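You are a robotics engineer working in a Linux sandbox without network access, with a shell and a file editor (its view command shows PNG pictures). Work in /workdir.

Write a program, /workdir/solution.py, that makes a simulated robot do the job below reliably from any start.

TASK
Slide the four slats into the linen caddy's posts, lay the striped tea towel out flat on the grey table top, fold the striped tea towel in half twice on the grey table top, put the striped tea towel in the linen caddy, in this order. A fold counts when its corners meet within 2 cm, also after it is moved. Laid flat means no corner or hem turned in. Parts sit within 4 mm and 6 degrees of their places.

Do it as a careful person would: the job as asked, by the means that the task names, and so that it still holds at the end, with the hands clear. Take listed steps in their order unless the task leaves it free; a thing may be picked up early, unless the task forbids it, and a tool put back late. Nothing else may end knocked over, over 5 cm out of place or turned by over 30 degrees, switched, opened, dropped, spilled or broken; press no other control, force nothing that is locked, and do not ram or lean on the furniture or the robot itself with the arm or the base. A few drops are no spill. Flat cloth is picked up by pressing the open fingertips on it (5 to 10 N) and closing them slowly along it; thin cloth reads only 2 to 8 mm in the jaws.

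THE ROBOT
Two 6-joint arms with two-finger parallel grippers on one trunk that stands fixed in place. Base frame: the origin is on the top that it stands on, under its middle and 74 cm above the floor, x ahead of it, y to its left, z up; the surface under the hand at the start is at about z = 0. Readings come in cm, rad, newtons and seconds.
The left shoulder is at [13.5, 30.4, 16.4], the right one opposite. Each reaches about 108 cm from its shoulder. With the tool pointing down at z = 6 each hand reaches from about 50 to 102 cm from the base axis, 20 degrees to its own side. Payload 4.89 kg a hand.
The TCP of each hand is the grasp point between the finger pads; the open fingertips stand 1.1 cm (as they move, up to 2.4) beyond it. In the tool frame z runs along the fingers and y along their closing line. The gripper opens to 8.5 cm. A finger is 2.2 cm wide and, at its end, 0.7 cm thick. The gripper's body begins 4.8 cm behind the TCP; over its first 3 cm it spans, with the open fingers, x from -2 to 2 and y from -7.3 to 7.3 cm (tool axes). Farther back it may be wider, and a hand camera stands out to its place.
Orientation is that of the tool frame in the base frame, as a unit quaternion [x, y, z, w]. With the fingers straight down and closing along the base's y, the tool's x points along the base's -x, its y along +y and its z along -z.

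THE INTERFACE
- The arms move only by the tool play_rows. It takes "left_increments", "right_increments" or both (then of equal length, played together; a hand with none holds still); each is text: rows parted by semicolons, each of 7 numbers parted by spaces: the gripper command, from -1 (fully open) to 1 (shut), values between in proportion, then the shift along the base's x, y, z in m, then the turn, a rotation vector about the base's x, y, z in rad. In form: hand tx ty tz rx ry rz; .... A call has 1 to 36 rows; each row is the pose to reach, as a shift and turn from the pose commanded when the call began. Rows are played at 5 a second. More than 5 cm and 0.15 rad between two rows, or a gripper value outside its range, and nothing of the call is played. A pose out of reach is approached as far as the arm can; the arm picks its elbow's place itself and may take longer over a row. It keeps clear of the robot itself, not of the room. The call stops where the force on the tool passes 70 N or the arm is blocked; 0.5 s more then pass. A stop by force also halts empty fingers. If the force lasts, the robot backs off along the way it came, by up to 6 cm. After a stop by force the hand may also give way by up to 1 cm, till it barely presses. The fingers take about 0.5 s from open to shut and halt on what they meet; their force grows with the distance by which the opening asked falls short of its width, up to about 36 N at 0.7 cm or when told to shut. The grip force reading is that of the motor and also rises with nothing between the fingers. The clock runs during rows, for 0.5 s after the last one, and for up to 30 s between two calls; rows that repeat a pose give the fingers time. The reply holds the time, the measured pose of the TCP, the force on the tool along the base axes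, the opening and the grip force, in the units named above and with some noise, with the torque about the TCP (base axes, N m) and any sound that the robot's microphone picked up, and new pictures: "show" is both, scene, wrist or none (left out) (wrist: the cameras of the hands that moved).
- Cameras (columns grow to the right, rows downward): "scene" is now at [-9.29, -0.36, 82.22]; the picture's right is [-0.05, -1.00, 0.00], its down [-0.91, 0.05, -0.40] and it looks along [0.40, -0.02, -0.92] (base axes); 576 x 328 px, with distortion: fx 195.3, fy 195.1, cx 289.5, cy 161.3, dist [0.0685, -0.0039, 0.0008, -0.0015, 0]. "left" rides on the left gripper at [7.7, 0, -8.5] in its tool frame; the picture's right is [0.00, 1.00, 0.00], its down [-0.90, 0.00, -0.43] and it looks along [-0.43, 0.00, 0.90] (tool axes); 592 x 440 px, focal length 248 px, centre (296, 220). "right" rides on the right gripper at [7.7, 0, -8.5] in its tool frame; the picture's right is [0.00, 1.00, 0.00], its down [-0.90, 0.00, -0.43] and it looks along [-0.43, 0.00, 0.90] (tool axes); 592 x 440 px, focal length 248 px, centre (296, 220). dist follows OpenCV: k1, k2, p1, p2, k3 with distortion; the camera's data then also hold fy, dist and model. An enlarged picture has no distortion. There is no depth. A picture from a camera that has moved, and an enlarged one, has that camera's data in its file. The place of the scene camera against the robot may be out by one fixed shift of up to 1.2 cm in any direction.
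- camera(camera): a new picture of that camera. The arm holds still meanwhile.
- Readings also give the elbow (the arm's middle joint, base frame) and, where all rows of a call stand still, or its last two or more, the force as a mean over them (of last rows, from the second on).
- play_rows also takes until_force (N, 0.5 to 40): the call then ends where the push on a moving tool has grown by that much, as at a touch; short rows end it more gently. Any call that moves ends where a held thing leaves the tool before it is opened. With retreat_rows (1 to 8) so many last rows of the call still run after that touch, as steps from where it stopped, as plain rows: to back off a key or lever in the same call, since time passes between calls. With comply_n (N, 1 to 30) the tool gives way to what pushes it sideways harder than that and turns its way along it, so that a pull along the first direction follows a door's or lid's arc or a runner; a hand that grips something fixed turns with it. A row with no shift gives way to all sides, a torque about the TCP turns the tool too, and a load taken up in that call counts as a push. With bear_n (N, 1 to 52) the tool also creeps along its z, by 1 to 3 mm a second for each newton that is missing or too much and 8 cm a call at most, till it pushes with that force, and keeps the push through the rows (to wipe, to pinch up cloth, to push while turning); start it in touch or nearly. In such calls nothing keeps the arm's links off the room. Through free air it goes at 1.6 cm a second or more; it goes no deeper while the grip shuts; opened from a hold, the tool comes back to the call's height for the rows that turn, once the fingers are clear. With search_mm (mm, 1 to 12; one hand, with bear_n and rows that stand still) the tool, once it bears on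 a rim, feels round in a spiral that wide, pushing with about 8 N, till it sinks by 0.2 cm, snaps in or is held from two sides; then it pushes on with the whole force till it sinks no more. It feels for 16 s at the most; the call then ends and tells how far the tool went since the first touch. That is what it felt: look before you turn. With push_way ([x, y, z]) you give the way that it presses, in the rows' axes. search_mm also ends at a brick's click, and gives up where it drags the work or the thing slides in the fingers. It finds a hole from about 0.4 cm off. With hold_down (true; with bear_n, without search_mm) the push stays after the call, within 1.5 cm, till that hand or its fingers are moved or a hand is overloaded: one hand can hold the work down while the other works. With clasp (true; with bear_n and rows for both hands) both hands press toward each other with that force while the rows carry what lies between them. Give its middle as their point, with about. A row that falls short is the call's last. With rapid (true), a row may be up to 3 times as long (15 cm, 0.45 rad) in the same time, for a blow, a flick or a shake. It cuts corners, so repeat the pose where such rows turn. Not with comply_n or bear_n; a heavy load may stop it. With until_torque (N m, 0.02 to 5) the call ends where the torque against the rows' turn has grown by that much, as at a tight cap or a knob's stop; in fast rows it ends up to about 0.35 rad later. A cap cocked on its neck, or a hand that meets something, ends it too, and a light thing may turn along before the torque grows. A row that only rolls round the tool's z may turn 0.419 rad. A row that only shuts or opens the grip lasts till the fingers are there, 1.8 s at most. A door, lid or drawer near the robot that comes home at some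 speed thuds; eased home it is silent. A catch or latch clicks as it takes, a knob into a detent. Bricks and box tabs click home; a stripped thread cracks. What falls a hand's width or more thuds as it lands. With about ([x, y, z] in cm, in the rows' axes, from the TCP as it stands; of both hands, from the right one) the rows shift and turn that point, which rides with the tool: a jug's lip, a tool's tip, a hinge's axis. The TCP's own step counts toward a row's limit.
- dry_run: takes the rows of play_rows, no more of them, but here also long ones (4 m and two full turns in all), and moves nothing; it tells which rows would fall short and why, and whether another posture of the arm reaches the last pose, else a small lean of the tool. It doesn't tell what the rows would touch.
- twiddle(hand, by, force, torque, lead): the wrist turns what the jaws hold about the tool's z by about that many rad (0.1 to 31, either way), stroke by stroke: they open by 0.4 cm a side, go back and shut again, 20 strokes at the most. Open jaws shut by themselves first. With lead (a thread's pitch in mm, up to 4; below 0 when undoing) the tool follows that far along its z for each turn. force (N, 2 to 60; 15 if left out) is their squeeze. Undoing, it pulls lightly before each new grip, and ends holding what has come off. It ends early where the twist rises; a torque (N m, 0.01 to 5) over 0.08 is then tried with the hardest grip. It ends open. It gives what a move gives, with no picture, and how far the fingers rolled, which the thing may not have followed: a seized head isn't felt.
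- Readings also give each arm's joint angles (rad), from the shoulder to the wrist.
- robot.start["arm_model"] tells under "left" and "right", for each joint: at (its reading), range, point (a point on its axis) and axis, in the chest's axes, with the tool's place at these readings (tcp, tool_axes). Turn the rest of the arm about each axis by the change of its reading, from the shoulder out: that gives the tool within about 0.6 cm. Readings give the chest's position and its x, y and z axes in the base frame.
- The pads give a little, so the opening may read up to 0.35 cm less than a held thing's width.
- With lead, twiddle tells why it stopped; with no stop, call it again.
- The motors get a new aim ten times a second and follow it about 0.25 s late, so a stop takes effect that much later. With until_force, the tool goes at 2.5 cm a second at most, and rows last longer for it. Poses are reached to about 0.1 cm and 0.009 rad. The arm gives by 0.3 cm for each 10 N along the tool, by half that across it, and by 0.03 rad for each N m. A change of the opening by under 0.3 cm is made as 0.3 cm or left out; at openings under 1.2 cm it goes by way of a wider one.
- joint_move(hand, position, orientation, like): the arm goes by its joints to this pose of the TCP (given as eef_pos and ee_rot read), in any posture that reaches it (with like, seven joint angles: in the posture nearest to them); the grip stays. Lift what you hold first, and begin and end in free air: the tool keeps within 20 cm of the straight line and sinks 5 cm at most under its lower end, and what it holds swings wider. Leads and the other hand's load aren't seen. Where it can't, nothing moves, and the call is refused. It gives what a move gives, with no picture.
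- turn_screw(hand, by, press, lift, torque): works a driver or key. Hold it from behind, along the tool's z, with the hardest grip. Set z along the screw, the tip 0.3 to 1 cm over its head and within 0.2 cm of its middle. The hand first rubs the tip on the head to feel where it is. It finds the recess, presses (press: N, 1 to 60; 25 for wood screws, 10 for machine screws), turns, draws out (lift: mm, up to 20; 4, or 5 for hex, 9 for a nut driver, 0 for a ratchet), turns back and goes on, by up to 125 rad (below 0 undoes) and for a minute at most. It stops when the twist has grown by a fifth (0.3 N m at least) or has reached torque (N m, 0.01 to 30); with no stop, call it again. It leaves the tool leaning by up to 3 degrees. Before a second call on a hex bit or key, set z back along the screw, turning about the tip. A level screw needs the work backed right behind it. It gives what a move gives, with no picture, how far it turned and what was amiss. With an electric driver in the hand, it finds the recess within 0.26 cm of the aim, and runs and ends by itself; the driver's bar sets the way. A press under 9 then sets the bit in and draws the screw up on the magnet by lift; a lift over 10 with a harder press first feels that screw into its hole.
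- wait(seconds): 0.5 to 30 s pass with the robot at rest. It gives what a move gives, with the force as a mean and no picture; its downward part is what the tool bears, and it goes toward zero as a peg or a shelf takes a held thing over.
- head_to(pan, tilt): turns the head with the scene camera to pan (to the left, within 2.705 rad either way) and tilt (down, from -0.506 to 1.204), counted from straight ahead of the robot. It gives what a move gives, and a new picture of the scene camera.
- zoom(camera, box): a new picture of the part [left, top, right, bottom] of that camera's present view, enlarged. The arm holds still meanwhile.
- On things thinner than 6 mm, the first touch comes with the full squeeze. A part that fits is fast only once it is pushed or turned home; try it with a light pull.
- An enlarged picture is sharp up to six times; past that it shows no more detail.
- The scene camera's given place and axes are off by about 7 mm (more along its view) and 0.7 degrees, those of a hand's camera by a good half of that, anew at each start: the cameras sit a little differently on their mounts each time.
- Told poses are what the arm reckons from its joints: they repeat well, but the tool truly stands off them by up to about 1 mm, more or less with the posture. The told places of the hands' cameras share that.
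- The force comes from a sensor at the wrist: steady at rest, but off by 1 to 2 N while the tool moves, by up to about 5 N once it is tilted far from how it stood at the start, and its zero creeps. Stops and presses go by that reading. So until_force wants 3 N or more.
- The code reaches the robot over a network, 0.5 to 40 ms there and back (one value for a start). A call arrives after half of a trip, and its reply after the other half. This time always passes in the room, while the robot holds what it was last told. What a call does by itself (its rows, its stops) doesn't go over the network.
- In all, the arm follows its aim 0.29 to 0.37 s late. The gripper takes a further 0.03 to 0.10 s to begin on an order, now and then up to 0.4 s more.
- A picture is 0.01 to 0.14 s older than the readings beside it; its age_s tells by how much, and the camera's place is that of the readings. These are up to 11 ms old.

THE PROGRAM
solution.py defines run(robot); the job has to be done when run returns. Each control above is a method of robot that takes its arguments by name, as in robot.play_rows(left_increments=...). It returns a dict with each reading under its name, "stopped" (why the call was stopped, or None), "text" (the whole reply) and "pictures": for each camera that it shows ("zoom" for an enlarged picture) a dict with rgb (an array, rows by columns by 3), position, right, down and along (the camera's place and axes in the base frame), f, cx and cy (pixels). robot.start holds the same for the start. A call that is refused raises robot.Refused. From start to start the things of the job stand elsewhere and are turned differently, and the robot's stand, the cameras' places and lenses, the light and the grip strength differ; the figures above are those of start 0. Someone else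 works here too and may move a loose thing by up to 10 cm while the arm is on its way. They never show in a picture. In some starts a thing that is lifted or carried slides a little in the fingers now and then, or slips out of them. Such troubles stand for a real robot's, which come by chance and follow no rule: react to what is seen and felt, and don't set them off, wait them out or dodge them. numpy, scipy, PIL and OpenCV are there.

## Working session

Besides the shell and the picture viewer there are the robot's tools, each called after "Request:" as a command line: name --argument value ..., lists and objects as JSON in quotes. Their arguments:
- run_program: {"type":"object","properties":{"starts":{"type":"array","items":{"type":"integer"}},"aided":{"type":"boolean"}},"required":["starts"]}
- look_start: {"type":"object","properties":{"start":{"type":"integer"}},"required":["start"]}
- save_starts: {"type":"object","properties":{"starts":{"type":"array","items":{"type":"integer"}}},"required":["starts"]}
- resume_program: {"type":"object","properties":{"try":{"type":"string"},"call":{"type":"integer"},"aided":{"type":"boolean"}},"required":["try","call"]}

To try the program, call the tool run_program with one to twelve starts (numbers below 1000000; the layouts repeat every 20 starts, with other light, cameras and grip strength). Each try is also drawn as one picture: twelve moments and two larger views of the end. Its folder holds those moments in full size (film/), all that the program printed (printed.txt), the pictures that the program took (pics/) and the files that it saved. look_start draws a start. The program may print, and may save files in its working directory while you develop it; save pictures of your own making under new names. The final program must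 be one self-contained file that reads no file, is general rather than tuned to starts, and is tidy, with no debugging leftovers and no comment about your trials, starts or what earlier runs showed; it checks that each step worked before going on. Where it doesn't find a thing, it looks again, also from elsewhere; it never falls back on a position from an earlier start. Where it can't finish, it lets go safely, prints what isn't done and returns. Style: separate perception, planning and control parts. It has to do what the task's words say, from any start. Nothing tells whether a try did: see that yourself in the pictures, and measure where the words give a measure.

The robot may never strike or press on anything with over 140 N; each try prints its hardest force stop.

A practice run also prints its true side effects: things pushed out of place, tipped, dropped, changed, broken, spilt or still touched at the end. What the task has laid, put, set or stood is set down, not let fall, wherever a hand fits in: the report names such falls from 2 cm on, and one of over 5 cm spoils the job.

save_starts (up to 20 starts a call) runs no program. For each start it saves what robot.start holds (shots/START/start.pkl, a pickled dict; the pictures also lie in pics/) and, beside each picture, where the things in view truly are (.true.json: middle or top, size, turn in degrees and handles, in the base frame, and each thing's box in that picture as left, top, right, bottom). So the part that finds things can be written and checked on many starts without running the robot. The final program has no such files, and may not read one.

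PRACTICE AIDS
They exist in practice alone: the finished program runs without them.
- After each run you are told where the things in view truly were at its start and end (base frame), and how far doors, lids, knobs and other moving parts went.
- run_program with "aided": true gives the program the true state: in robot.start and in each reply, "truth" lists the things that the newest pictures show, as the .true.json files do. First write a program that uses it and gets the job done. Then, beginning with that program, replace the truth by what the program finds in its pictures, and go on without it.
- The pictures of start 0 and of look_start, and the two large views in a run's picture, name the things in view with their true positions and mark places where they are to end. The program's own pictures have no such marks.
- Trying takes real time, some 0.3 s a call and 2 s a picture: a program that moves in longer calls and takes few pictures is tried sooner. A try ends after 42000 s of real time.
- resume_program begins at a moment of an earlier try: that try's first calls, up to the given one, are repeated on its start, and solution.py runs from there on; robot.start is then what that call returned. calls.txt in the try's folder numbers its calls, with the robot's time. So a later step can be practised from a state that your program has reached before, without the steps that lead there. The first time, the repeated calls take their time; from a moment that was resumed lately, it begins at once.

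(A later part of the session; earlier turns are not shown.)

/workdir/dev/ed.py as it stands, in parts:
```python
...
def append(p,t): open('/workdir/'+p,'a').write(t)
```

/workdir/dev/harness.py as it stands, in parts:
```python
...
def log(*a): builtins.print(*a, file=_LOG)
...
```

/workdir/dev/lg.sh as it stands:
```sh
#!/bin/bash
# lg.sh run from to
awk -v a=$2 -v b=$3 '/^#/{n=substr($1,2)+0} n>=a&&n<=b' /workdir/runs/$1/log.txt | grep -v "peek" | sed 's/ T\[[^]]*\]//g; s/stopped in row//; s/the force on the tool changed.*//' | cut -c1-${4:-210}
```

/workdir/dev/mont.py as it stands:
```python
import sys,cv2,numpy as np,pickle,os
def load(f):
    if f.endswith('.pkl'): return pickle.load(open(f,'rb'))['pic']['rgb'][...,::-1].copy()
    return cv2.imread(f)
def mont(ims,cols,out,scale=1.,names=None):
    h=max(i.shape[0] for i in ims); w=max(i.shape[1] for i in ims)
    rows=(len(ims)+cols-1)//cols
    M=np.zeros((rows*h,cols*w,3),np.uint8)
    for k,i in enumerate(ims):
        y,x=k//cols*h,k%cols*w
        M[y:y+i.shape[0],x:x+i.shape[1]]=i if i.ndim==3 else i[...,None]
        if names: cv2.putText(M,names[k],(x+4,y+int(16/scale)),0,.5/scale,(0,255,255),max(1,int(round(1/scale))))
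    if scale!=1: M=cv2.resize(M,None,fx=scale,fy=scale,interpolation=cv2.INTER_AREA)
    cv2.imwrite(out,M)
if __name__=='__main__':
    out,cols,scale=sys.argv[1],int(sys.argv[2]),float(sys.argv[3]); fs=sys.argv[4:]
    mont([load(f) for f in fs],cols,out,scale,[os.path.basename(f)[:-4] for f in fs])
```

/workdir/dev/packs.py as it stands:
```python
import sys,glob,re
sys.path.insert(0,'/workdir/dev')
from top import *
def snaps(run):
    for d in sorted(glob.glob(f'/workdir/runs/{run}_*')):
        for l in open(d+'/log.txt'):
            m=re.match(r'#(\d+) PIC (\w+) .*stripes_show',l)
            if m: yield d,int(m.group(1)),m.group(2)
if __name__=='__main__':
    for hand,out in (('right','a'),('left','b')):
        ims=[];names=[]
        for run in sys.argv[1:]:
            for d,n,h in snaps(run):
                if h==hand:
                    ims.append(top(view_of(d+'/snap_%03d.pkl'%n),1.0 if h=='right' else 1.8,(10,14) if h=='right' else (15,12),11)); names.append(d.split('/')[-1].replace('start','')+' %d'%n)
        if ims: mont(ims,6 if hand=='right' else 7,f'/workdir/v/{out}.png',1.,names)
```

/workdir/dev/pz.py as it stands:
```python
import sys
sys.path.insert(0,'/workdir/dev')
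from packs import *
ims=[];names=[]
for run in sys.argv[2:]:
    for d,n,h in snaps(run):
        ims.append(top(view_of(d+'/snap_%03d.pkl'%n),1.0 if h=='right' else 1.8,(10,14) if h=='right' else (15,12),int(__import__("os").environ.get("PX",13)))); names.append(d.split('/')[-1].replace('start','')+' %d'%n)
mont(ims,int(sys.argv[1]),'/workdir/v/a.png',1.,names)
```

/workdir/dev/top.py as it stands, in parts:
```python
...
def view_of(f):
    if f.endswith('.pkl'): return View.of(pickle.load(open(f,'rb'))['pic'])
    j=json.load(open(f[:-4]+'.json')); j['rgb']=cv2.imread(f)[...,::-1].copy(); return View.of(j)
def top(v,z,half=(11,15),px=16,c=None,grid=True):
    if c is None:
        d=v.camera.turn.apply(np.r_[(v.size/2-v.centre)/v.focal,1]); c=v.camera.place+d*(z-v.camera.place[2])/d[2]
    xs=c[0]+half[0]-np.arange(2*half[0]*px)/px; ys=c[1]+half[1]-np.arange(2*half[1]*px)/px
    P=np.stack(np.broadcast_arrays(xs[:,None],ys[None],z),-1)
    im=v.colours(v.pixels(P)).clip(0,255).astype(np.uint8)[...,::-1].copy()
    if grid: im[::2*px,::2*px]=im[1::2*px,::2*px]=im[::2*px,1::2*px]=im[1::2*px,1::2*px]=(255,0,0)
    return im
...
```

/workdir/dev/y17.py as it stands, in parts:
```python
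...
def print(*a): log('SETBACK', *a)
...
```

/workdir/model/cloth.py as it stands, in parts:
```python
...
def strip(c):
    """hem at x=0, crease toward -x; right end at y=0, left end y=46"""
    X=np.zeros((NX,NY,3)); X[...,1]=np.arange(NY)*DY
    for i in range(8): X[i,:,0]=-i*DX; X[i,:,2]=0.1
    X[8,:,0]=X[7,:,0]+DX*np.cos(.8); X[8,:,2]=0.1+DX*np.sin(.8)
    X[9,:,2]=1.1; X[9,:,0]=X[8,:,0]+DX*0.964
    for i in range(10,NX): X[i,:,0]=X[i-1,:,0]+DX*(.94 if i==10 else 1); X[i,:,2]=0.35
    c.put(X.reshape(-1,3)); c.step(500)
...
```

```bash
cd /workdir; for s in 252 254; do tail -5 runs/114_start$s/printed.txt; tail -12 runs/114_start$s/log.txt | cut -c1-220; echo; done; python3 dev/seq.py 114; grep SETBACK runs/114*/log.txt | cut -c1-200
```

```text
TOWEL  area 0.52 size [15.65 45.93 15.94 46.64] uneven 0.6 oblong [[54.0, -7.5], [69.6, -8.5], [70.2, -54.4], [54.2, -54.2]] [([70.1, -54.3], 1.07), ([69.5, -8.6], 0.99)]
STAGE fold1 142
#143 t=302.1 go/fold_across/slide/travel/move/complete | l [62.97, -13.45, 3.93] y-89.4 F[0.4, 0.0, -0.2] T[-0.03, 0.06, 0.0] op7.51 | r [63.35, -49.21, 3.91] y90.4 F[0.3, 0.4, 0.7] T[-0.06, 0.04, 0.01] op7.51 
#144 t=304.8 go/fold_across/slide/touch/push | l [62.99, -13.48, 1.71] y-89.4 F[-0.4, -0.2, 1.2] T[0.06, -0.04, 0.02] op7.55 STOP stopped in row 10 (left hand): the force on the tool changed by as much as was asked; the 
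#145 t=307.3 go/fold_across/slide/touch/push | r [63.36, -49.26, 1.71] y90.4 F[0.1, 1.1, 1.9] T[-0.15, 0.03, 0.0] op7.55 STOP stopped in row 10 (right hand): the force on the tool changed by as much as was asked; the
#146 t=310.4 go/fold_across/slide/drag | l [62.56, -30.99, 1.67] y-89.7 F[0.8, 0.7, 5.0] T[-0.15, 0.1, 0.0] op7.58 | r [62.6, -67.32, 1.68] y89.8 F[0.7, 4.1, 5.3] T[-0.04, 0.11, -0.03] op7.55 
  NOTE left hand out of reach, approached as far as the arm can: row 12 (row 12: joint 3 at its end (1 is at the shoulder); short by 0.5 cm and 0.0 rad)
SETBACK a pose is out of reach
#147 t=312.2 go/let_go/grip | l [62.54, -31.09, 2.51] y-89.7 F[-1.5, -0.1, 16.8] T[0.02, 0.06, 0.03] op3.59 
#148 t=313.1 go/let_go/travel/move/complete | l [62.51, -31.04, 2.55] y-89.8 F[0.6, -1.8, 2.5] T[-0.07, 0.01, -0.02] op3.51 
  NOTE left hand out of reach, approached as far as the arm can: row 1 (row 1: joint 3 at its end (1 is at the shoulder); short by 1.0 cm and 0.0 rad)
SETBACK FAILED a pose is out of reach

TOWEL  area 0.53 size [15.77 46.19 15.42 46.95] uneven 0.9 oblong [[51.7, -6.4], [67.5, -6.8], [69.1, -52.9], [53.7, -53.3]] [([69.0, -52.8], 0.99), ([67.4, -6.9], 1.02)]
STAGE fold1 113
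#114 t=258.7 go/fold_across/slide/travel/move/complete | l [61.04, -12.16, 3.99] y-87.7 F[0.0, 0.0, 0.4] T[0.01, 0.02, 0.01] op7.52 | r [62.33, -48.11, 3.95] y91.9 F[-0.1, 0.7, 0.0] T[-0.11, -0.01, 0.02] op7.52 
#115 t=261.3 go/fold_across/slide/touch/push | l [61.08, -12.18, 1.65] y-87.7 F[-0.3, 0.3, 1.8] T[-0.03, 0.02, 0.0] op7.52 STOP stopped in row 10 (left hand): the force on the tool changed by as much as was asked; the 
#116 t=263.9 go/fold_across/slide/touch/push | r [62.33, -48.08, 1.68] y91.9 F[-0.7, 0.1, 1.2] T[0.0, -0.07, 0.01] op7.52 STOP stopped in row 10 (right hand): the force on the tool changed by as much as was asked; the
#117 t=267.1 go/fold_across/slide/drag | l [61.69, -31.51, 1.6] y-89.8 F[1.9, 0.2, 5.7] T[0.03, 0.21, -0.01] op7.57 | r [61.67, -67.78, 1.65] y90.0 F[-0.6, 2.9, 3.9] T[0.05, -0.05, 0.01] op7.57 
  NOTE left hand out of reach, approached as far as the arm can: row 13 (row 13: joint 3 at its end (1 is at the shoulder); short by 0.2 cm and 0.0 rad)
SETBACK a pose is out of reach
#118 t=268.7 go/let_go/grip | l [61.65, -31.58, 2.45] y-90.0 F[-0.6, -2.1, 17.9] T[0.02, 0.13, 0.01] op3.41 
#119 t=269.5 go/let_go/travel/move/complete | l [61.62, -31.55, 2.49] y-90.0 F[-0.9, -0.6, 3.2] T[0.02, -0.04, 0.01] op3.32 
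  NOTE left hand out of reach, approached as far as the arm can: row 1 (row 1: joint 3 at its end (1 is at the shoulder); short by 1.0 cm and 0.0 rad)
SETBACK FAILED a pose is out of reach

249 t=1038.6 [0.21] UP [0.37] [0.57] HEM [#95 flat z1.4,1.1] F1 [0.53] F2 [0.50] F2 [0.50] F2 [0.46] F2 [0.27] [0.27] UP [0.60] [0.58] HEM [#234 a1.01 m1.5 u1.6 z1.9,1.2] HEM [#256 flat z1.2,0.4] HEM [#288 flat z1.8,1.1] F1 [0.53] F2 [0.50] F2 [0.50] F2 [0.46] F2 [0.28] [0.28] UP [0.56] [#385 a1.01 m1.3 u1.4 z1.1,0.1] HEM [#409 flat z1.4,1.1] F1 [0.53] F2 [0.51] F2 [0.50] F2 [0.46] F2 [0.27]
250 t=1005.8 [0.21] UP [0.43] [0.89] HEM [#92 flat z1.3,1.2] F1 [0.52] F2 [0.50] F2 [0.50] F2 [0.50] F2 [0.27] [0.27] UP [0.26] [0.64] HEM [0.85] HEM [#238 flat z0.3,1.1] HEM [#270 a0.99 m3.1 u1.6 z0.1,0.1] HEM [#293 flat z0.7,1.2] HEM [#322 a1.01 m1.5 u1.3 z0.1,0.1] HEM [#344 flat z1.2,1.2] HEM [#372 flat z0.1,1.0] HEM [#401 flat z1.1,1.0] HEM [#430 flat z0.1,1.1] HEM
251 t=929.8 [0.22] UP [0.39] [0.47] HEM [0.83] HEM [#114 flat z0.8,1.3] HEM [#145 flat z1.2,1.3] F1 [0.53] F2 [0.51] F2 [0.50] F2 [0.50] F2 [0.27] [0.27] UP [0.20] SB:Setback: no second corner is wit !8.53/0.61 [0.21] UP [0.23] SB:Setback: no second corner is wit !8.53/0.32 [0.24] UP [0.47] [0.62] HEM SB:Setback: a pose is out of reach !0.22/0.32 [0.50] UP [0.38] [0.56] [0.52]
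252 t=313.1 [0.21] UP [0.45] [0.57] HEM [#92 flat z2.1,0.8] HEM [#121 flat z1.0,1.5] F1 [0.52] F2 SB:a pose is out of reach !7.58/7.55 SB:FAILED a pose is out of reach
253 t=859.4 [0.21] UP [0.44] [0.56] HEM [#94 flat z2.4,1.2] F1 [0.53] F2 [0.50] F2 [0.50] F2 [0.50] F2 [0.27] [0.27] UP [0.22] SB:Setback: no second corner is wit !8.47/0.4 [0.23] UP [0.20] SB:Setback: no second corner is wit !8.53/0.65 [0.22] UP [0.45] [0.65] HEM [0.64] UP [0.43] [0.57] HEM [0.80] HEM [0.81] HEM
254 t=269.5 [0.21] UP [0.45] [0.90] HEM [#92 flat z1.2,1.1] F1 [0.53] F2 SB:a pose is out of reach !7.57/7.57 SB:FAILED a pose is out of reach
255 t=941.9 [0.21] UP [0.46] [0.90] HEM [#89 flat z1.3,1.1] F1 [0.52] F2 [0.50] F2 [0.49] F2 [0.50] F2 [0.26] [0.26] UP [0.31] [0.63] [0.50] [0.57] HEM [#257 flat z1.4,2.1] F1 [0.52] F2 [0.48] F2 [0.48] F2 [0.48] F2 [0.27] [0.27] UP [0.20] SB:Setback: no second corner is wit !8.52/0.52 [0.21] UP [0.21] SB:Setback: no second corner is wit !8.52/0.36 [0.22] UP [0.20] SB:Setback: no second corner is wit !8.48/0.32 [0.22] UP [0.18] SB:Setback: no second corner is wit !8.52/0.4
256 t=892.0 [0.21] UP [0.40] [0.86] HEM [#97 flat z1.3,1.1] HEM [#118 a0.96 m3.5 u0.9 z0.6,1.2] HEM [#139 a1.02 m1.1 u2.1 z1.3,1.1] HEM [#160 a0.94 m4.6 u1.0 z0.2,1.3] HEM [#185 a1.02 m1.1 u1.9 z1.3,1.1] HEM [#207 a0.96 m3.8 u1.2 z0.7,1.2] UP [0.49] [0.57] HEM [0.76] UP [0.37] [0.73] HEM [#332 a0.95 m4.9 u1.6 z1.2,1.7] HEM [#355 a1.01 m1.2 u2.0 z1.3,1.2] HEM
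257 t=938.0 [0.21] UP [0.46] [0.57] HEM [#96 a0.99 m2.4 u1.4 z0.5,1.1] HEM [#120 flat z1.4,1.3] F1 [0.52] F2 [0.50] F2 [0.50] F2 [0.49] F2 [0.27] [0.27] UP [0.34] [0.53] [0.43] [0.61] HEM [0.66] HEM [0.60] HEM [#336 flat z1.4,1.3] F1 [0.52] F2 [0.49] F2 [0.49] F2 [0.48] F2 [0.28]
258 t=988.0 [0.21] UP [0.45] [0.86] HEM [0.90] HEM [#115 flat z0.1,1.4] HEM [#146 flat z0.1,1.1] HEM [#178 flat z1.1,1.4] F1 [0.52] F2 [0.50] F2 [0.49] F2 [0.49] F2 [0.27] [0.27] UP [0.36] [0.37] HEM [0.45] UP [0.40] [0.59] HEM [#368 flat z0.1,0.8] HEM [#398 flat z1.3,0.1] HEM
259 t=995.4 [0.21] UP [0.44] [#70 a0.94 m4.4 u1.5 z0.4,0.1] HEM [#95 flat z1.2,1.1] F1 [0.53] F2 [0.50] F2 [0.49] F2 [0.50] F2 [0.27] [0.27] UP [0.36] [0.36] [0.55] [0.59] HEM [#259 flat z0.1,1.3] HEM [#290 flat z0.1,1.9] HEM [#310 flat z0.2,1.3] F1 [0.53] F2 [0.50] F2 [0.50] F2 [0.51] F2 [0.27] [0.27] UP [0.37] [0.37] [0.52]
260 t=938.9 [0.21] UP [0.47] [0.58] HEM [#92 flat z1.1,1.1] HEM [#117 flat z1.1,1.3] F1 [0.52] F2 [0.50] F2 [0.50] F2 [0.49] F2 [0.27] [0.27] UP [0.42] [0.52] [0.36] [0.46] [0.46] [0.61] HEM [#322 a1.01 m1.5 u1.5 z0.1,0.1] HEM [#342 flat z0.1,0.4] HEM [#372 flat z1.0,0.2] HEM [#404 a1.01 m1.9 u1.0 z0.8,0.6] HEM
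runs/114_start251/log.txt:SETBACK Setback: no second corner is within reach
runs/114_start251/log.txt:SETBACK Setback: no second corner is within reach
runs/114_start251/log.txt:SETBACK Setback: a pose is out of reach
runs/114_start252/log.txt:SETBACK a pose is out of reach
runs/114_start252/log.txt:SETBACK FAILED a pose is out of reach
runs/114_start253/log.txt:SETBACK Setback: no second corner is within reach
runs/114_start253/log.txt:SETBACK Setback: no second corner is within reach
runs/114_start254/log.txt:SETBACK a pose is out of reach
runs/114_start254/log.txt:SETBACK FAILED a pose is out of reach
runs/114_start255/log.txt:SETBACK Setback: no second corner is within reach
runs/114_start255/log.txt:SETBACK Setback: no second corner is within reach
runs/114_start255/log.txt:SETBACK Setback: no second corner is within reach
runs/114_start255/log.txt:SETBACK Setback: no second corner is within reach
```

```bash
cd /workdir && cat > dev/t74.py <<'EOF'
import glob,re,ast,sys,numpy as np,collections
np.set_printoptions(precision=1,suppress=True,linewidth=220,floatmode='fixed',sign=' ')
g=lambda x: np.array(ast.literal_eval(x[x.index('([['):])[0])
sp=lambda c: np.linalg.norm(c[:,None]-c,axis=-1).max()
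out=collections.defaultdict(list)
for run in sys.argv[1:]:
  for f in sorted(glob.glob(f'runs/{run}*/log.txt')):
    T={}
    for l in open(f):
        if l.startswith('TEST'): P=ast.literal_eval(l[5:]); T={}
        if l.startswith('TRUE'): T[l.split()[1]]=np.array(ast.literal_eval(l.split(None,2)[2]))
        if 'PIC left' in l and 'fold_across' in l and '([[' in l: T['held']=g(l)
        if l.startswith('STAGE fold2'):
            s=T['slid']; o=np.argsort(s[:,1]); R,B=o[:2],o[2:]
            m=T['released']; R=R[np.argsort(s[R,2])]
            line='%s k%d z slid%s held%s d%s'%(f[14:17],P['k'],s[R,2],T['held'][R,2],(T['held'][R[1]]-T['held'][R[0]])[:2])
            for tag in ('released','smoothed'):
                c=T[tag]; b=c[B].mean(0); line+=' | o%s i%s %.1f'%(c[R[0]]-b,c[R[1]]-b,sp(c))
            out[P['variant']].append(line+' base moved%s'%(b-T['held'][B].mean(0))[:2])
for v in sorted(out): print('variant',v); print('\n'.join(out[v]))
EOF
python3 dev/t74.py 114; PX=13 python3 dev/pz.py 6 114
```

```text
variant 0
249 k0 z slid[-1.2 -0.2] held[-0.6  1.4] d[ 0.4 -0.4] | o[-0.6 -0.6  1.3] i[-0.4  0.2  0.3] 1.6 | o[-0.2 -0.1  1.1] i[-0.2  0.2  0.3] 1.2 base moved[ 0.0  0.0]
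255 k0 z slid[-0.6 -0.5] held[ 0.5  0.7] d[ 0.2 -0.1] | o[-0.5  0.8  0.4] i[-0.5  0.9  0.2] 1.0 | o[-0.5  0.8  0.4] i[-0.5  0.9  0.2] 1.0 base moved[ 0.1  0.0]
257 k1 z slid[-0.9  0.1] held[-0.1  0.7] d[-0.1  0.8] | o[ 0.7  0.4  0.4] i[-0.0 -0.2  0.2] 1.0 | o[ 0.7  0.4  0.4] i[-0.0 -0.2  0.2] 1.0 base moved[ 0.0  0.0]
258 k0 z slid[-0.7  0.2] held[ 0.0  1.4] d[ 0.2  0.5] | o[ 0.4  0.1  0.7] i[ 0.3 -0.1  0.2] 0.8 | o[ 0.3  0.2  0.7] i[ 0.3 -0.0  0.3] 0.9 base moved[ 0.2  0.1]
variant 1
249 k1 z slid[-0.6  0.1] held[-0.2  0.5] d[ 0.6  0.0] | o[ 0.1 -0.4  1.0] i[ 0.1 -0.2  0.6] 1.2 | o[ 2.4 -0.5  0.3] i[ 0.1 -0.2  0.2] 2.5 base moved[ 0.1  0.1]
250 k0 z slid[-0.7 -0.6] held[ 0.1  0.5] d[ 0.2 -0.1] | o[ 0.5 -0.2  0.9] i[ 0.3  0.1  0.3] 1.0 | o[ 0.5 -0.2  0.7] i[ 0.3  0.1  0.3] 0.9 base moved[ 0.1  0.1]
253 k0 z slid[-1.1 -0.2] held[ 0.7  0.8] d[ 0.4  0.3] | o[-0.9  0.6  0.9] i[-0.7  0.1  0.5] 1.4 | o[-0.9  0.6  1.1] i[-0.6  0.1  0.4] 1.6 base moved[ 0.2  0.2]
255 k1 z slid[ 0.2  0.7] held[-0.5  1.3] d[-0.1  0.4] | o[-2.1  0.8  1.4] i[-2.1  0.4  0.4] 2.8 | o[-1.9  0.8  1.2] i[-2.1  0.4  0.4] 2.5 base moved[ 1.9 -0.2]
259 k0 z slid[-0.3 -0.2] held[ 0.2  1.2] d[-0.2  0.0] | o[ 0.2 -0.5  0.3] i[ 0.0 -0.4  0.2] 0.7 | o[ 0.6 -0.4  0.4] i[ 0.1 -0.5  0.2] 0.9 base moved[ 0.2  0.1]
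variant 2
249 k2 z slid[ 0.7  0.9] held[ 0.9  1.4] d[-0.2 -0.3] | o[ 0.0 -1.4  0.4] i[-0.3 -1.4  0.4] 1.5 | o[ 0.1 -1.2  0.2] i[ 0.1 -1.8  0.2] 1.8 base moved[ 0.3  0.1]
251 k0 z slid[-0.1  0.1] held[ 0.1  0.7] d[ 0.0 -0.2] | o[ 0.0 -0.4  1.5] i[-0.2 -0.2  0.2] 1.7 | o[ 0.2 -0.3  1.4] i[-0.1 -0.2  0.2] 1.5 base moved[ 0.1  0.0]
257 k0 z slid[-0.6  0.2] held[ 0.0  0.5] d[ 0.3  0.7] | o[-0.3  0.5  1.0] i[-0.2 -0.1  0.2] 1.4 | o[-0.3  0.5  1.0] i[-0.2 -0.1  0.3] 1.3 base moved[ 0.1  0.0]
259 k1 z slid[-0.2  0.1] held[ 0.0  1.2] d[-0.1  0.0] | o[-0.5 -0.1  2.5] i[ 0.5 -0.1  1.2] 3.2 | o[ 0.9  0.5  1.9] i[ 0.9  0.0  0.2] 2.7 base moved[-0.1 -0.1]
260 k0 z slid[-0.6  0.2] held[ 0.2  0.7] d[-0.3  0.4] | o[-0.1 -0.1  0.8] i[-0.4 -0.5  0.2] 0.9 | o[-0.1 -0.1  0.8] i[-0.4 -0.5  0.2] 0.9 base moved[ 0.0  0.0]
```

View /workdir/v/a.png

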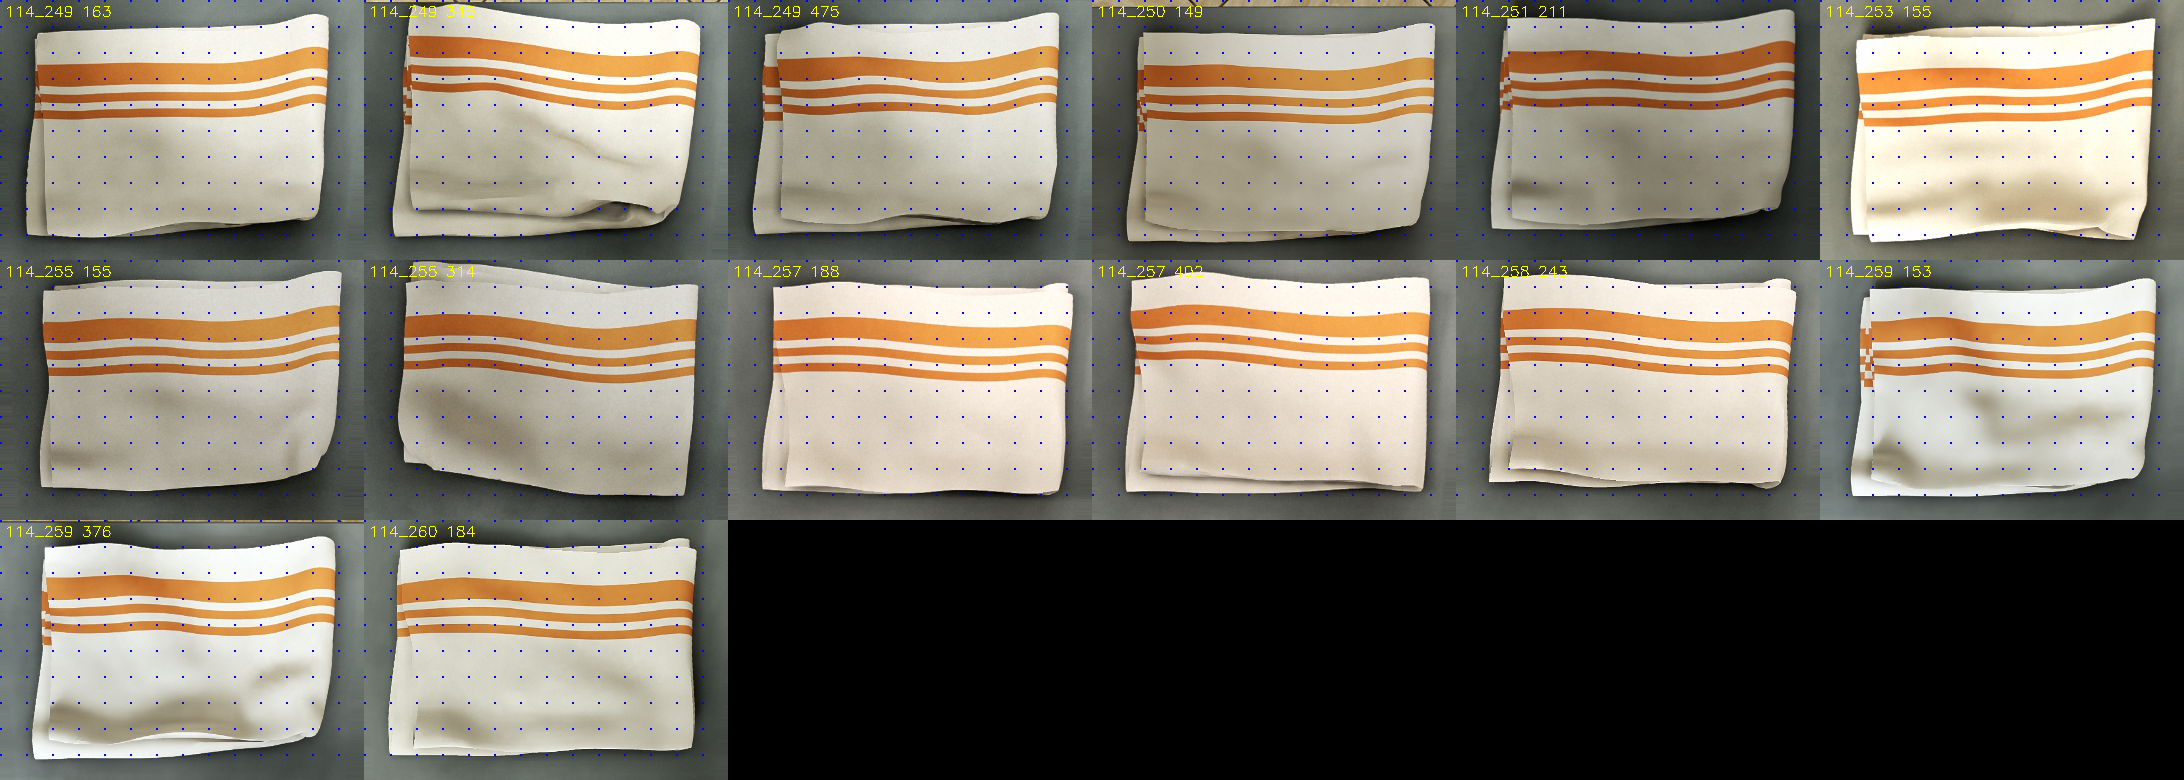

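```bash
cd /workdir && python3 - <<'EOF'
import sys; sys.path.insert(0,'dev')
from top import *
import re
d='runs/114_start256/'
ims=[];names=[]
for l in open(d+'log.txt'):
    m=re.match(r'#(\d+) PIC right .*glance',l)
    if m and int(m.group(1)) in (97,118,139,160,185,207,332,355):
        n=int(m.group(1)); ims.append(top(view_of(d+'snap_%03d.pkl'%n),0.2,(22,30),8,c=(48,-38),grid=False)); names.append(str(n)); print(l.strip()[-110:])
mont(ims,4,'v/a.png',1.,names)
EOF
grep "find_room\|^CORR" runs/114_start256/log.txt; grep "^TOWEL" runs/114_start256/log.txt | cut -c1-250; dev/lg.sh 114_start256 97 160 | grep -v "TOWEL\|travel\|rest\|push" | cut -c1-250
```

```text
view/glance/look ([[33.5, -59.7, 1.1], [64.6, -58.9, 0.1], [61.6, -14.3, 0.8], [33.3, -14.2, 1.3]], 0.99, 1.6)
view/glance/look ([[64.2, -59.7, 0.1], [33.3, -59.6, 1.2], [32.2, -17.7, 0.6], [60.2, -13.9, 0.1]], 0.94, 2.1)
rview/glance/look ([[33.5, -59.5, 1.1], [64.3, -59.0, 0.1], [61.6, -14.2, 1.0], [33.5, -13.9, 1.3]], 1.0, 1.5)
view/glance/look ([[63.3, -60.0, 0.1], [32.7, -58.1, 1.3], [32.2, -17.6, 0.2], [60.2, -14.0, 0.1]], 0.92, 2.1)
view/glance/look ([[33.3, -59.8, 1.1], [64.1, -58.7, 0.1], [61.4, -14.4, 1.1], [33.3, -14.2, 1.3]], 0.99, 1.5)
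view/glance/look ([[64.3, -60.3, 0.1], [33.3, -59.3, 1.2], [33.6, -18.4, 0.7], [61.5, -14.4, 0.1]], 0.94, 3.1)
view/glance/look ([[63.1, -59.6, 0.1], [33.5, -59.1, 1.7], [31.3, -17.9, 1.2], [57.9, -14.0, 0.4]], 0.93, 2.2)
rview/glance/look ([[33.5, -59.6, 1.2], [64.0, -58.6, 0.1], [61.5, -14.7, 1.0], [33.3, -14.0, 1.3]], 1.0, 1.3)
CORR left -0.047366273198933315 -0.3385589986549927 -0.23852539649240373 -0.011508702459468572 0.005504993084275244 -0.005075810118003368
CORR right -0.01113489308029584 -0.17135903021034216 -0.6691031447360845 -0.0026264443720366375 -0.0005981511650741066 0.009486103397268783
  > find_room Room(66.625, -70.725, BP([45.5   7.54  0.  ] y-0.06)[0. 0.]) (0.1s)
TOWEL  area 0.21 size [17.86 21.59  8.32 18.5 ] uneven 4.2 oblong [[43.9, -15.8], [57.3, -27.5], [37.7, -36.4], [32.2, -30.2]] [([52.7, -34.2], 1.01), ([57.2, -27.5], 0.44), ([42.7, -16.3], 0.36), ([41.1, -20.1], 0.42), ([35.9, -20.4], 1.05), ([33.1,
TOWEL  area 0.40 size [21.5  45.07  3.   40.  ] uneven 3.7 oblong [[34.7, -28.9], [55.6, -24.0], [46.1, -68.0], [43.1, -68.0]] [([34.8, -29.0], 1.06)]
TOWEL  area 0.86 size [29.87 45.94 21.25 43.85] uneven 2.8 oblong [[32.2, -14.5], [61.7, -19.4], [48.8, -63.5], [28.2, -58.1]] [([28.4, -58.0], 1.02), ([48.7, -63.4], 1.07), ([61.5, -19.5], 1.05)]
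TOWEL  area 1.02 size [29.96 45.52 31.28 46.31] uneven 1.8 oblong [[33.0, -13.9], [63.0, -13.5], [64.5, -59.0], [33.3, -60.2]] [([33.4, -60.1], 1.04), ([64.4, -58.9], 1.04), ([33.2, -14.0], 1.0)]
TOWEL  area 0.96 size [28.67 46.14 31.25 42.5 ] uneven 0.9 oblong [[31.8, -17.6], [60.2, -13.8], [64.3, -59.7], [33.1, -60.1]] [([33.2, -60.0], 1.04), ([64.2, -59.6], 1.02), ([60.1, -13.9], 1.04)]
TOWEL  area 1.02 size [29.73 45.82 30.97 46.38] uneven 2.1 oblong [[33.2, -13.5], [62.9, -13.4], [64.2, -59.2], [33.2, -59.9]] [([33.3, -59.8], 1.04), ([64.1, -59.1], 1.02), ([33.3, -13.6], 1.01)]
TOWEL  area 0.94 size [28.55 46.18 31.12 41.36] uneven 1.0 oblong [[31.9, -17.3], [60.2, -13.9], [63.4, -60.0], [32.3, -58.6]] [([32.4, -58.5], 1.04), ([63.1, -60.1], 1.04), ([60.1, -14.1], 1.04), ([32.0, -17.4], 0.5)]
TOWEL  area 1.02 size [29.74 45.16 30.94 46.51] uneven 1.9 oblong [[33.1, -13.8], [62.8, -13.8], [64.1, -58.9], [33.2, -60.3]] [([33.3, -60.2], 1.03), ([64.0, -58.8], 1.02), ([33.2, -13.9], 1.08)]
TOWEL  area 0.96 size [28.27 46.15 31.23 42.22] uneven 1.2 oblong [[33.5, -17.6], [61.5, -14.3], [64.4, -60.4], [33.1, -59.8]] [([33.3, -59.7], 1.03), ([64.1, -60.4], 1.0), ([61.4, -14.4], 1.04), ([33.3, -18.1], 0.83)]
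TOWEL  area 0.49 size [10.91 52.46  3.52 46.66] uneven 7.7 oblong [[37.1, -23.1], [45.9, -16.7], [48.2, -69.1], [44.7, -69.2]] [([45.8, -16.8], 1.03)]
TOWEL  area 0.57 size [28.42 24.71 25.96 50.47] uneven 5.3 oblong [[33.3, -13.4], [58.7, -26.3], [55.0, -50.7], [32.6, -63.8]] [([58.7, -26.6], 1.07), ([35.4, -12.0], 0.94)]
TOWEL  area 0.76 size [28.64 36.93 28.37 40.02] uneven 2.4 oblong [[31.9, -17.9], [60.5, -16.1], [61.2, -53.1], [33.2, -57.9]] [([60.2, -16.1], 1.02), ([32.2, -17.9], 0.56)]
TOWEL  area 0.37 size [14.57 48.59  2.08 40.06] uneven 6.6 oblong [[36.2, -27.3], [48.0, -18.8], [45.1, -67.3], [43.1, -66.8]] [([36.1, -27.9], 0.7)]
TOWEL  area 0.73 size [10.62 43.08 30.71 49.87] uneven 3.0 oblong [[32.5, -7.9], [43.1, -7.2], [63.5, -45.2], [35.4, -57.7]] [([35.5, -57.6], 1.07), ([63.3, -45.1], 1.03), ([43.1, -7.4], 0.65), ([38.8, -8.0], 0.34)]
TOWEL  area 0.95 size [29.22 45.95 30.26 41.07] uneven 1.6 oblong [[29.3, -18.9], [58.1, -13.9], [63.3, -59.5], [33.0, -59.8]] [([33.1, -59.6], 0.79), ([63.2, -59.4], 1.01), ([58.0, -14.0], 1.05), ([29.3, -19.2], 0.47)]
TOWEL  area 1.01 size [29.68 44.79 30.74 46.63] uneven 2.0 oblong [[33.1, -13.5], [62.8, -14.0], [64.0, -58.8], [33.3, -60.1]] [([33.4, -60.0], 1.03), ([63.9, -58.7], 1.01), ([62.7, -14.1], 0.49), ([33.2, -13.6], 1.05)]
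#97 PIC right ng/flatten/timed/fetch/look/overview/glance/look ([[33.5, -59.7, 1.1], [64.6, -58.9, 0.1], [61.6, -14.3, 0.8], [33.3, -14.2, 1.3]], 0.99, 1.6)
  > hem_ends {left: Corner([62.9, -13.63], [0.17, -0.99], [-0.99, 0.12], 0.272, 0.975), right: Corner([64.42, -58.91], [0.0, 1.0], [-1.0, 0.03], 1.041, 1.000)} (0.0s)
#103 t=214.8 /keep_trying/flatten/take_hem/pinch/close/gather | l [61.56, -15.09, 2.55] y-133.6 F[-0.5, -2.1, 2.2] op0.49 | r [62.66, -56.59, 2.56] y90.0 F[-0.1, 0.8, 5.0] op0.24 
#104 t=215.6 /take_hem/pinch/close/gather/shift/move/complete | l [61.52, -15.06, 4.42] y-133.7 F[0.1, -1.9, 0.0] op0.43 | r [62.61, -56.65, 4.36] y90.0 F[0.2, 1.0, -0.5] op0.24 
  > pinch True (0.0s)
#105 t=219.9 spread/keep_trying/flatten/lay_out/move/complete | l [47.98, -10.94, 38.51] y-90.0 F[0.4, 0.0, -0.6] op0.32 | r [47.91, -51.52, 38.42] y90.2 F[-0.1, 0.0, -0.6] op0.24 
#107 t=221.8 ying/flatten/lay_out/tighten/carry/lead/complete | l [48.02, -10.53, 38.47] y-90.1 F[0.0, -1.6, -0.8] op0.32 | r [47.95, -51.84, 38.39] y90.2 F[0.2, 1.3, -0.3] op0.24 
  > tighten 41.447 (0.0s)
#108 t=222.7 /keep_trying/flatten/lay_out/carry/lead/complete | l [48.02, -10.86, 38.47] y-90.0 F[-0.4, -0.6, -1.4] op0.32 | r [47.94, -51.48, 38.47] y90.2 F[0.3, 0.2, -0.2] op0.24 
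#109 t=226.6 go/spread/keep_trying/flatten/lay_out/shake | l [47.89, -10.97, 38.6] y-90.0 F[-0.6, -0.4, -0.7] op0.32 | r [47.92, -51.46, 38.45] y90.2 F[-0.3, 0.1, -0.3] op0.24 
#111 t=232.4 /keep_trying/flatten/lay_out/carry/lead/complete | l [69.17, -10.74, 33.47] y-89.9 F[-1.2, -1.9, -0.3] op0.32 | r [69.02, -51.72, 33.41] y89.9 F[-0.2, 0.7, -0.1] op0.24 
#113 t=240.4 /keep_trying/flatten/lay_out/carry/lead/complete | l [36.16, -16.67, 3.0] y-90.3 F[0.9, -0.9, 0.1] op0.32 | r [36.08, -57.68, 2.97] y89.8 F[0.2, 0.6, 0.6] op0.24 
#114 t=241.8 read/keep_trying/flatten/lay_out/stroke_off/grip | l [36.16, -16.67, 3.0] y-90.2 F[0.5, -0.3, -0.5] op3.65 | r [36.08, -57.68, 2.97] y89.8 F[0.4, -0.3, 0.3] op3.65 
#115 t=244.9 _trying/flatten/lay_out/stroke_off/lead/complete | l [31.13, -16.66, 6.53] y-90.2 F[0.1, 0.1, -1.1] op3.65 | r [31.07, -57.7, 6.43] y89.8 F[0.1, -0.1, -0.4] op3.65 
#118 PIC right ng/flatten/timed/fetch/look/overview/glance/look ([[64.2, -59.7, 0.1], [33.3, -59.6, 1.2], [32.2, -17.7, 0.6], [60.2, -13.9, 0.1]], 0.94, 2.1)
  > hem_ends {left: Corner([60.11, -13.87], [0.21, -0.98], [-0.99, -0.14], 1.039, 1.000), right: Corner([64.19, -59.62], [0.06, 1.0], [-1.0, 0.05], 1.018, 1.000)} (0.0s)
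#123 t=275.3 /keep_trying/flatten/take_hem/pinch/close/gather | l [58.89, -16.43, 2.5] y-78.1 F[0.3, 0.0, 1.5] op0.24 | r [62.65, -57.29, 2.54] y86.4 F[0.3, 0.2, 2.8] op0.24 
#124 t=276.2 /take_hem/pinch/close/gather/shift/move/complete | l [58.85, -16.33, 4.33] y-78.1 F[0.4, 0.4, -1.0] op0.24 | r [62.54, -57.28, 4.41] y86.4 F[0.3, -0.2, -0.6] op0.24 
  > pinch True (0.0s)
#125 t=280.4 spread/keep_trying/flatten/lay_out/move/complete | l [47.99, -11.19, 38.45] y-89.8 F[-0.3, -0.7, -0.7] op0.24 | r [47.95, -51.26, 38.42] y89.6 F[0.1, -0.2, -0.1] op0.24 
#127 t=282.3 ying/flatten/lay_out/tighten/carry/lead/complete | l [48.03, -10.78, 38.45] y-89.8 F[0.5, -0.7, -0.9] op0.24 | r [47.94, -51.69, 38.4] y89.6 F[0.3, 0.7, -0.3] op0.24 
#128 t=283.2 ying/flatten/lay_out/tighten/carry/lead/complete | l [48.01, -10.4, 38.4] y-89.8 F[0.6, -2.2, -1.2] op0.24 | r [47.97, -52.04, 38.46] y89.6 F[0.0, 1.4, -0.1] op0.24 
  > tighten 41.681 (0.0s)
#129 t=284.1 /keep_trying/flatten/lay_out/carry/lead/complete | l [48.0, -10.75, 38.47] y-89.8 F[-0.2, -0.9, -1.3] op0.24 | r [47.96, -51.63, 38.43] y89.6 F[0.4, -0.1, 0.2] op0.24 
#130 t=287.3 go/spread/keep_trying/flatten/lay_out/shake | l [48.02, -10.75, 38.44] y-89.8 F[-0.1, -0.4, -1.0] op0.24 | r [47.97, -51.62, 38.43] y89.6 F[0.0, 0.2, 0.1] op0.24 
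#132 t=292.1 /keep_trying/flatten/lay_out/carry/lead/complete | l [69.14, -10.5, 33.36] y-89.9 F[0.0, -0.7, 0.1] op0.24 | r [69.1, -51.83, 33.39] y89.8 F[-0.5, -0.1, 0.2] op0.24 
#134 t=299.2 /keep_trying/flatten/lay_out/carry/lead/complete | l [36.13, -16.06, 2.91] y-89.9 F[0.3, -0.3, -0.4] op0.24 | r [36.06, -57.33, 2.94] y89.7 F[0.5, -0.2, 0.7] op0.24 
#135 t=300.7 read/keep_trying/flatten/lay_out/stroke_off/grip | l [36.14, -16.05, 2.91] y-89.9 F[0.4, -0.5, -0.2] op3.65 | r [36.07, -57.33, 2.94] y89.7 F[0.6, -0.4, 0.7] op3.65 
#136 t=303.8 _trying/flatten/lay_out/stroke_off/lead/complete | l [31.1, -16.05, 6.43] y-89.9 F[0.2, -0.5, -1.2] op3.65 | r [31.08, -57.33, 6.44] y89.7 F[0.4, -0.6, -0.5] op3.65 
#139 PIC right ng/flatten/timed/fetch/look/overview/glance/look ([[33.5, -59.5, 1.1], [64.3, -59.0, 0.1], [61.6, -14.2, 1.0], [33.5, -13.9, 1.3]], 1.0, 1.5)
  > hem_ends {left: Corner([62.78, -13.55], [-0.99, 0.11], [0.14, -0.99], 0.271, 0.763), right: Corner([64.08, -59.13], [0.06, 1.0], [-0.99, 0.1], 1.016, 1.000)} (0.0s)
#145 t=334.9 /keep_trying/flatten/take_hem/pinch/close/gather | l [61.37, -15.08, 2.68] y-134.4 F[1.1, -1.4, 3.6] op0.68 | r [62.48, -56.76, 2.53] y86.4 F[0.7, 1.1, 2.8] op0.24 
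#146 t=335.8 /take_hem/pinch/close/gather/shift/move/complete | l [61.4, -15.05, 4.52] y-134.4 F[-0.1, -2.1, -1.1] op0.57 | r [62.45, -56.76, 4.41] y86.4 F[0.0, 1.5, 0.0] op0.24 
  > pinch True (0.1s)
#147 t=340.1 spread/keep_trying/flatten/lay_out/move/complete | l [48.06, -10.89, 38.48] y-90.3 F[0.2, -0.9, -1.3] op0.32 | r [47.99, -51.64, 38.4] y89.6 F[0.3, 0.2, -0.7] op0.24 
#149 t=341.9 ying/flatten/lay_out/tighten/carry/lead/complete | l [48.04, -10.51, 38.47] y-89.9 F[0.2, -2.7, -0.5] op0.32 | r [48.0, -52.02, 38.38] y89.6 F[0.5, 1.8, -0.2] op0.24 
  > tighten 41.661 (0.0s)
#150 t=342.8 /keep_trying/flatten/lay_out/carry/lead/complete | l [48.07, -10.83, 38.45] y-89.9 F[-0.1, -0.9, -0.6] op0.32 | r [48.03, -51.63, 38.45] y89.6 F[0.2, -0.4, 0.3] op0.24 
#151 t=345.9 go/spread/keep_trying/flatten/lay_out/shake | l [47.94, -10.81, 38.48] y-89.9 F[-0.1, -0.7, -1.1] op0.32 | r [48.01, -51.63, 38.44] y89.6 F[0.0, 0.4, -0.3] op0.24 
#153 t=350.8 /keep_trying/flatten/lay_out/carry/lead/complete | l [69.15, -10.61, 33.44] y-90.2 F[-0.2, -1.3, -0.1] op0.32 | r [69.14, -51.86, 33.34] y89.6 F[-0.4, 1.1, 0.1] op0.24 
#155 t=357.8 /keep_trying/flatten/lay_out/carry/lead/complete | l [36.15, -16.18, 3.07] y-90.2 F[0.7, -0.5, 0.7] op0.32 | r [36.05, -57.33, 3.02] y89.7 F[1.2, 0.9, 2.4] op0.24 
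#156 t=358.9 read/keep_trying/flatten/lay_out/stroke_off/grip | l [36.14, -16.18, 2.97] y-90.2 F[0.3, -0.1, 0.2] op3.65 | r [36.07, -57.34, 2.91] y89.7 F[0.3, -0.4, 0.6] op3.65 
#157 t=362.0 _trying/flatten/lay_out/stroke_off/lead/complete | l [31.15, -16.11, 6.51] y-90.2 F[0.6, -1.0, -1.1] op3.65 | r [31.11, -57.36, 6.48] y89.7 F[0.3, -0.8, 0.1] op3.65 
#160 PIC right ng/flatten/timed/fetch/look/overview/glance/look ([[63.3, -60.0, 0.1], [32.7, -58.1, 1.3], [32.2, -17.6, 0.2], [60.2, -14.0, 0.1]], 0.92, 2.1)
  > hem_ends {left: Corner([60.14, -14.05], [0.17, -0.99], [-0.99, -0.15], 1.042, 1.000), right: Corner([63.12, -60.08], [0.09, 1.0], [-0.99, 0.12], 1.037, 1.000)} (0.0s)
```

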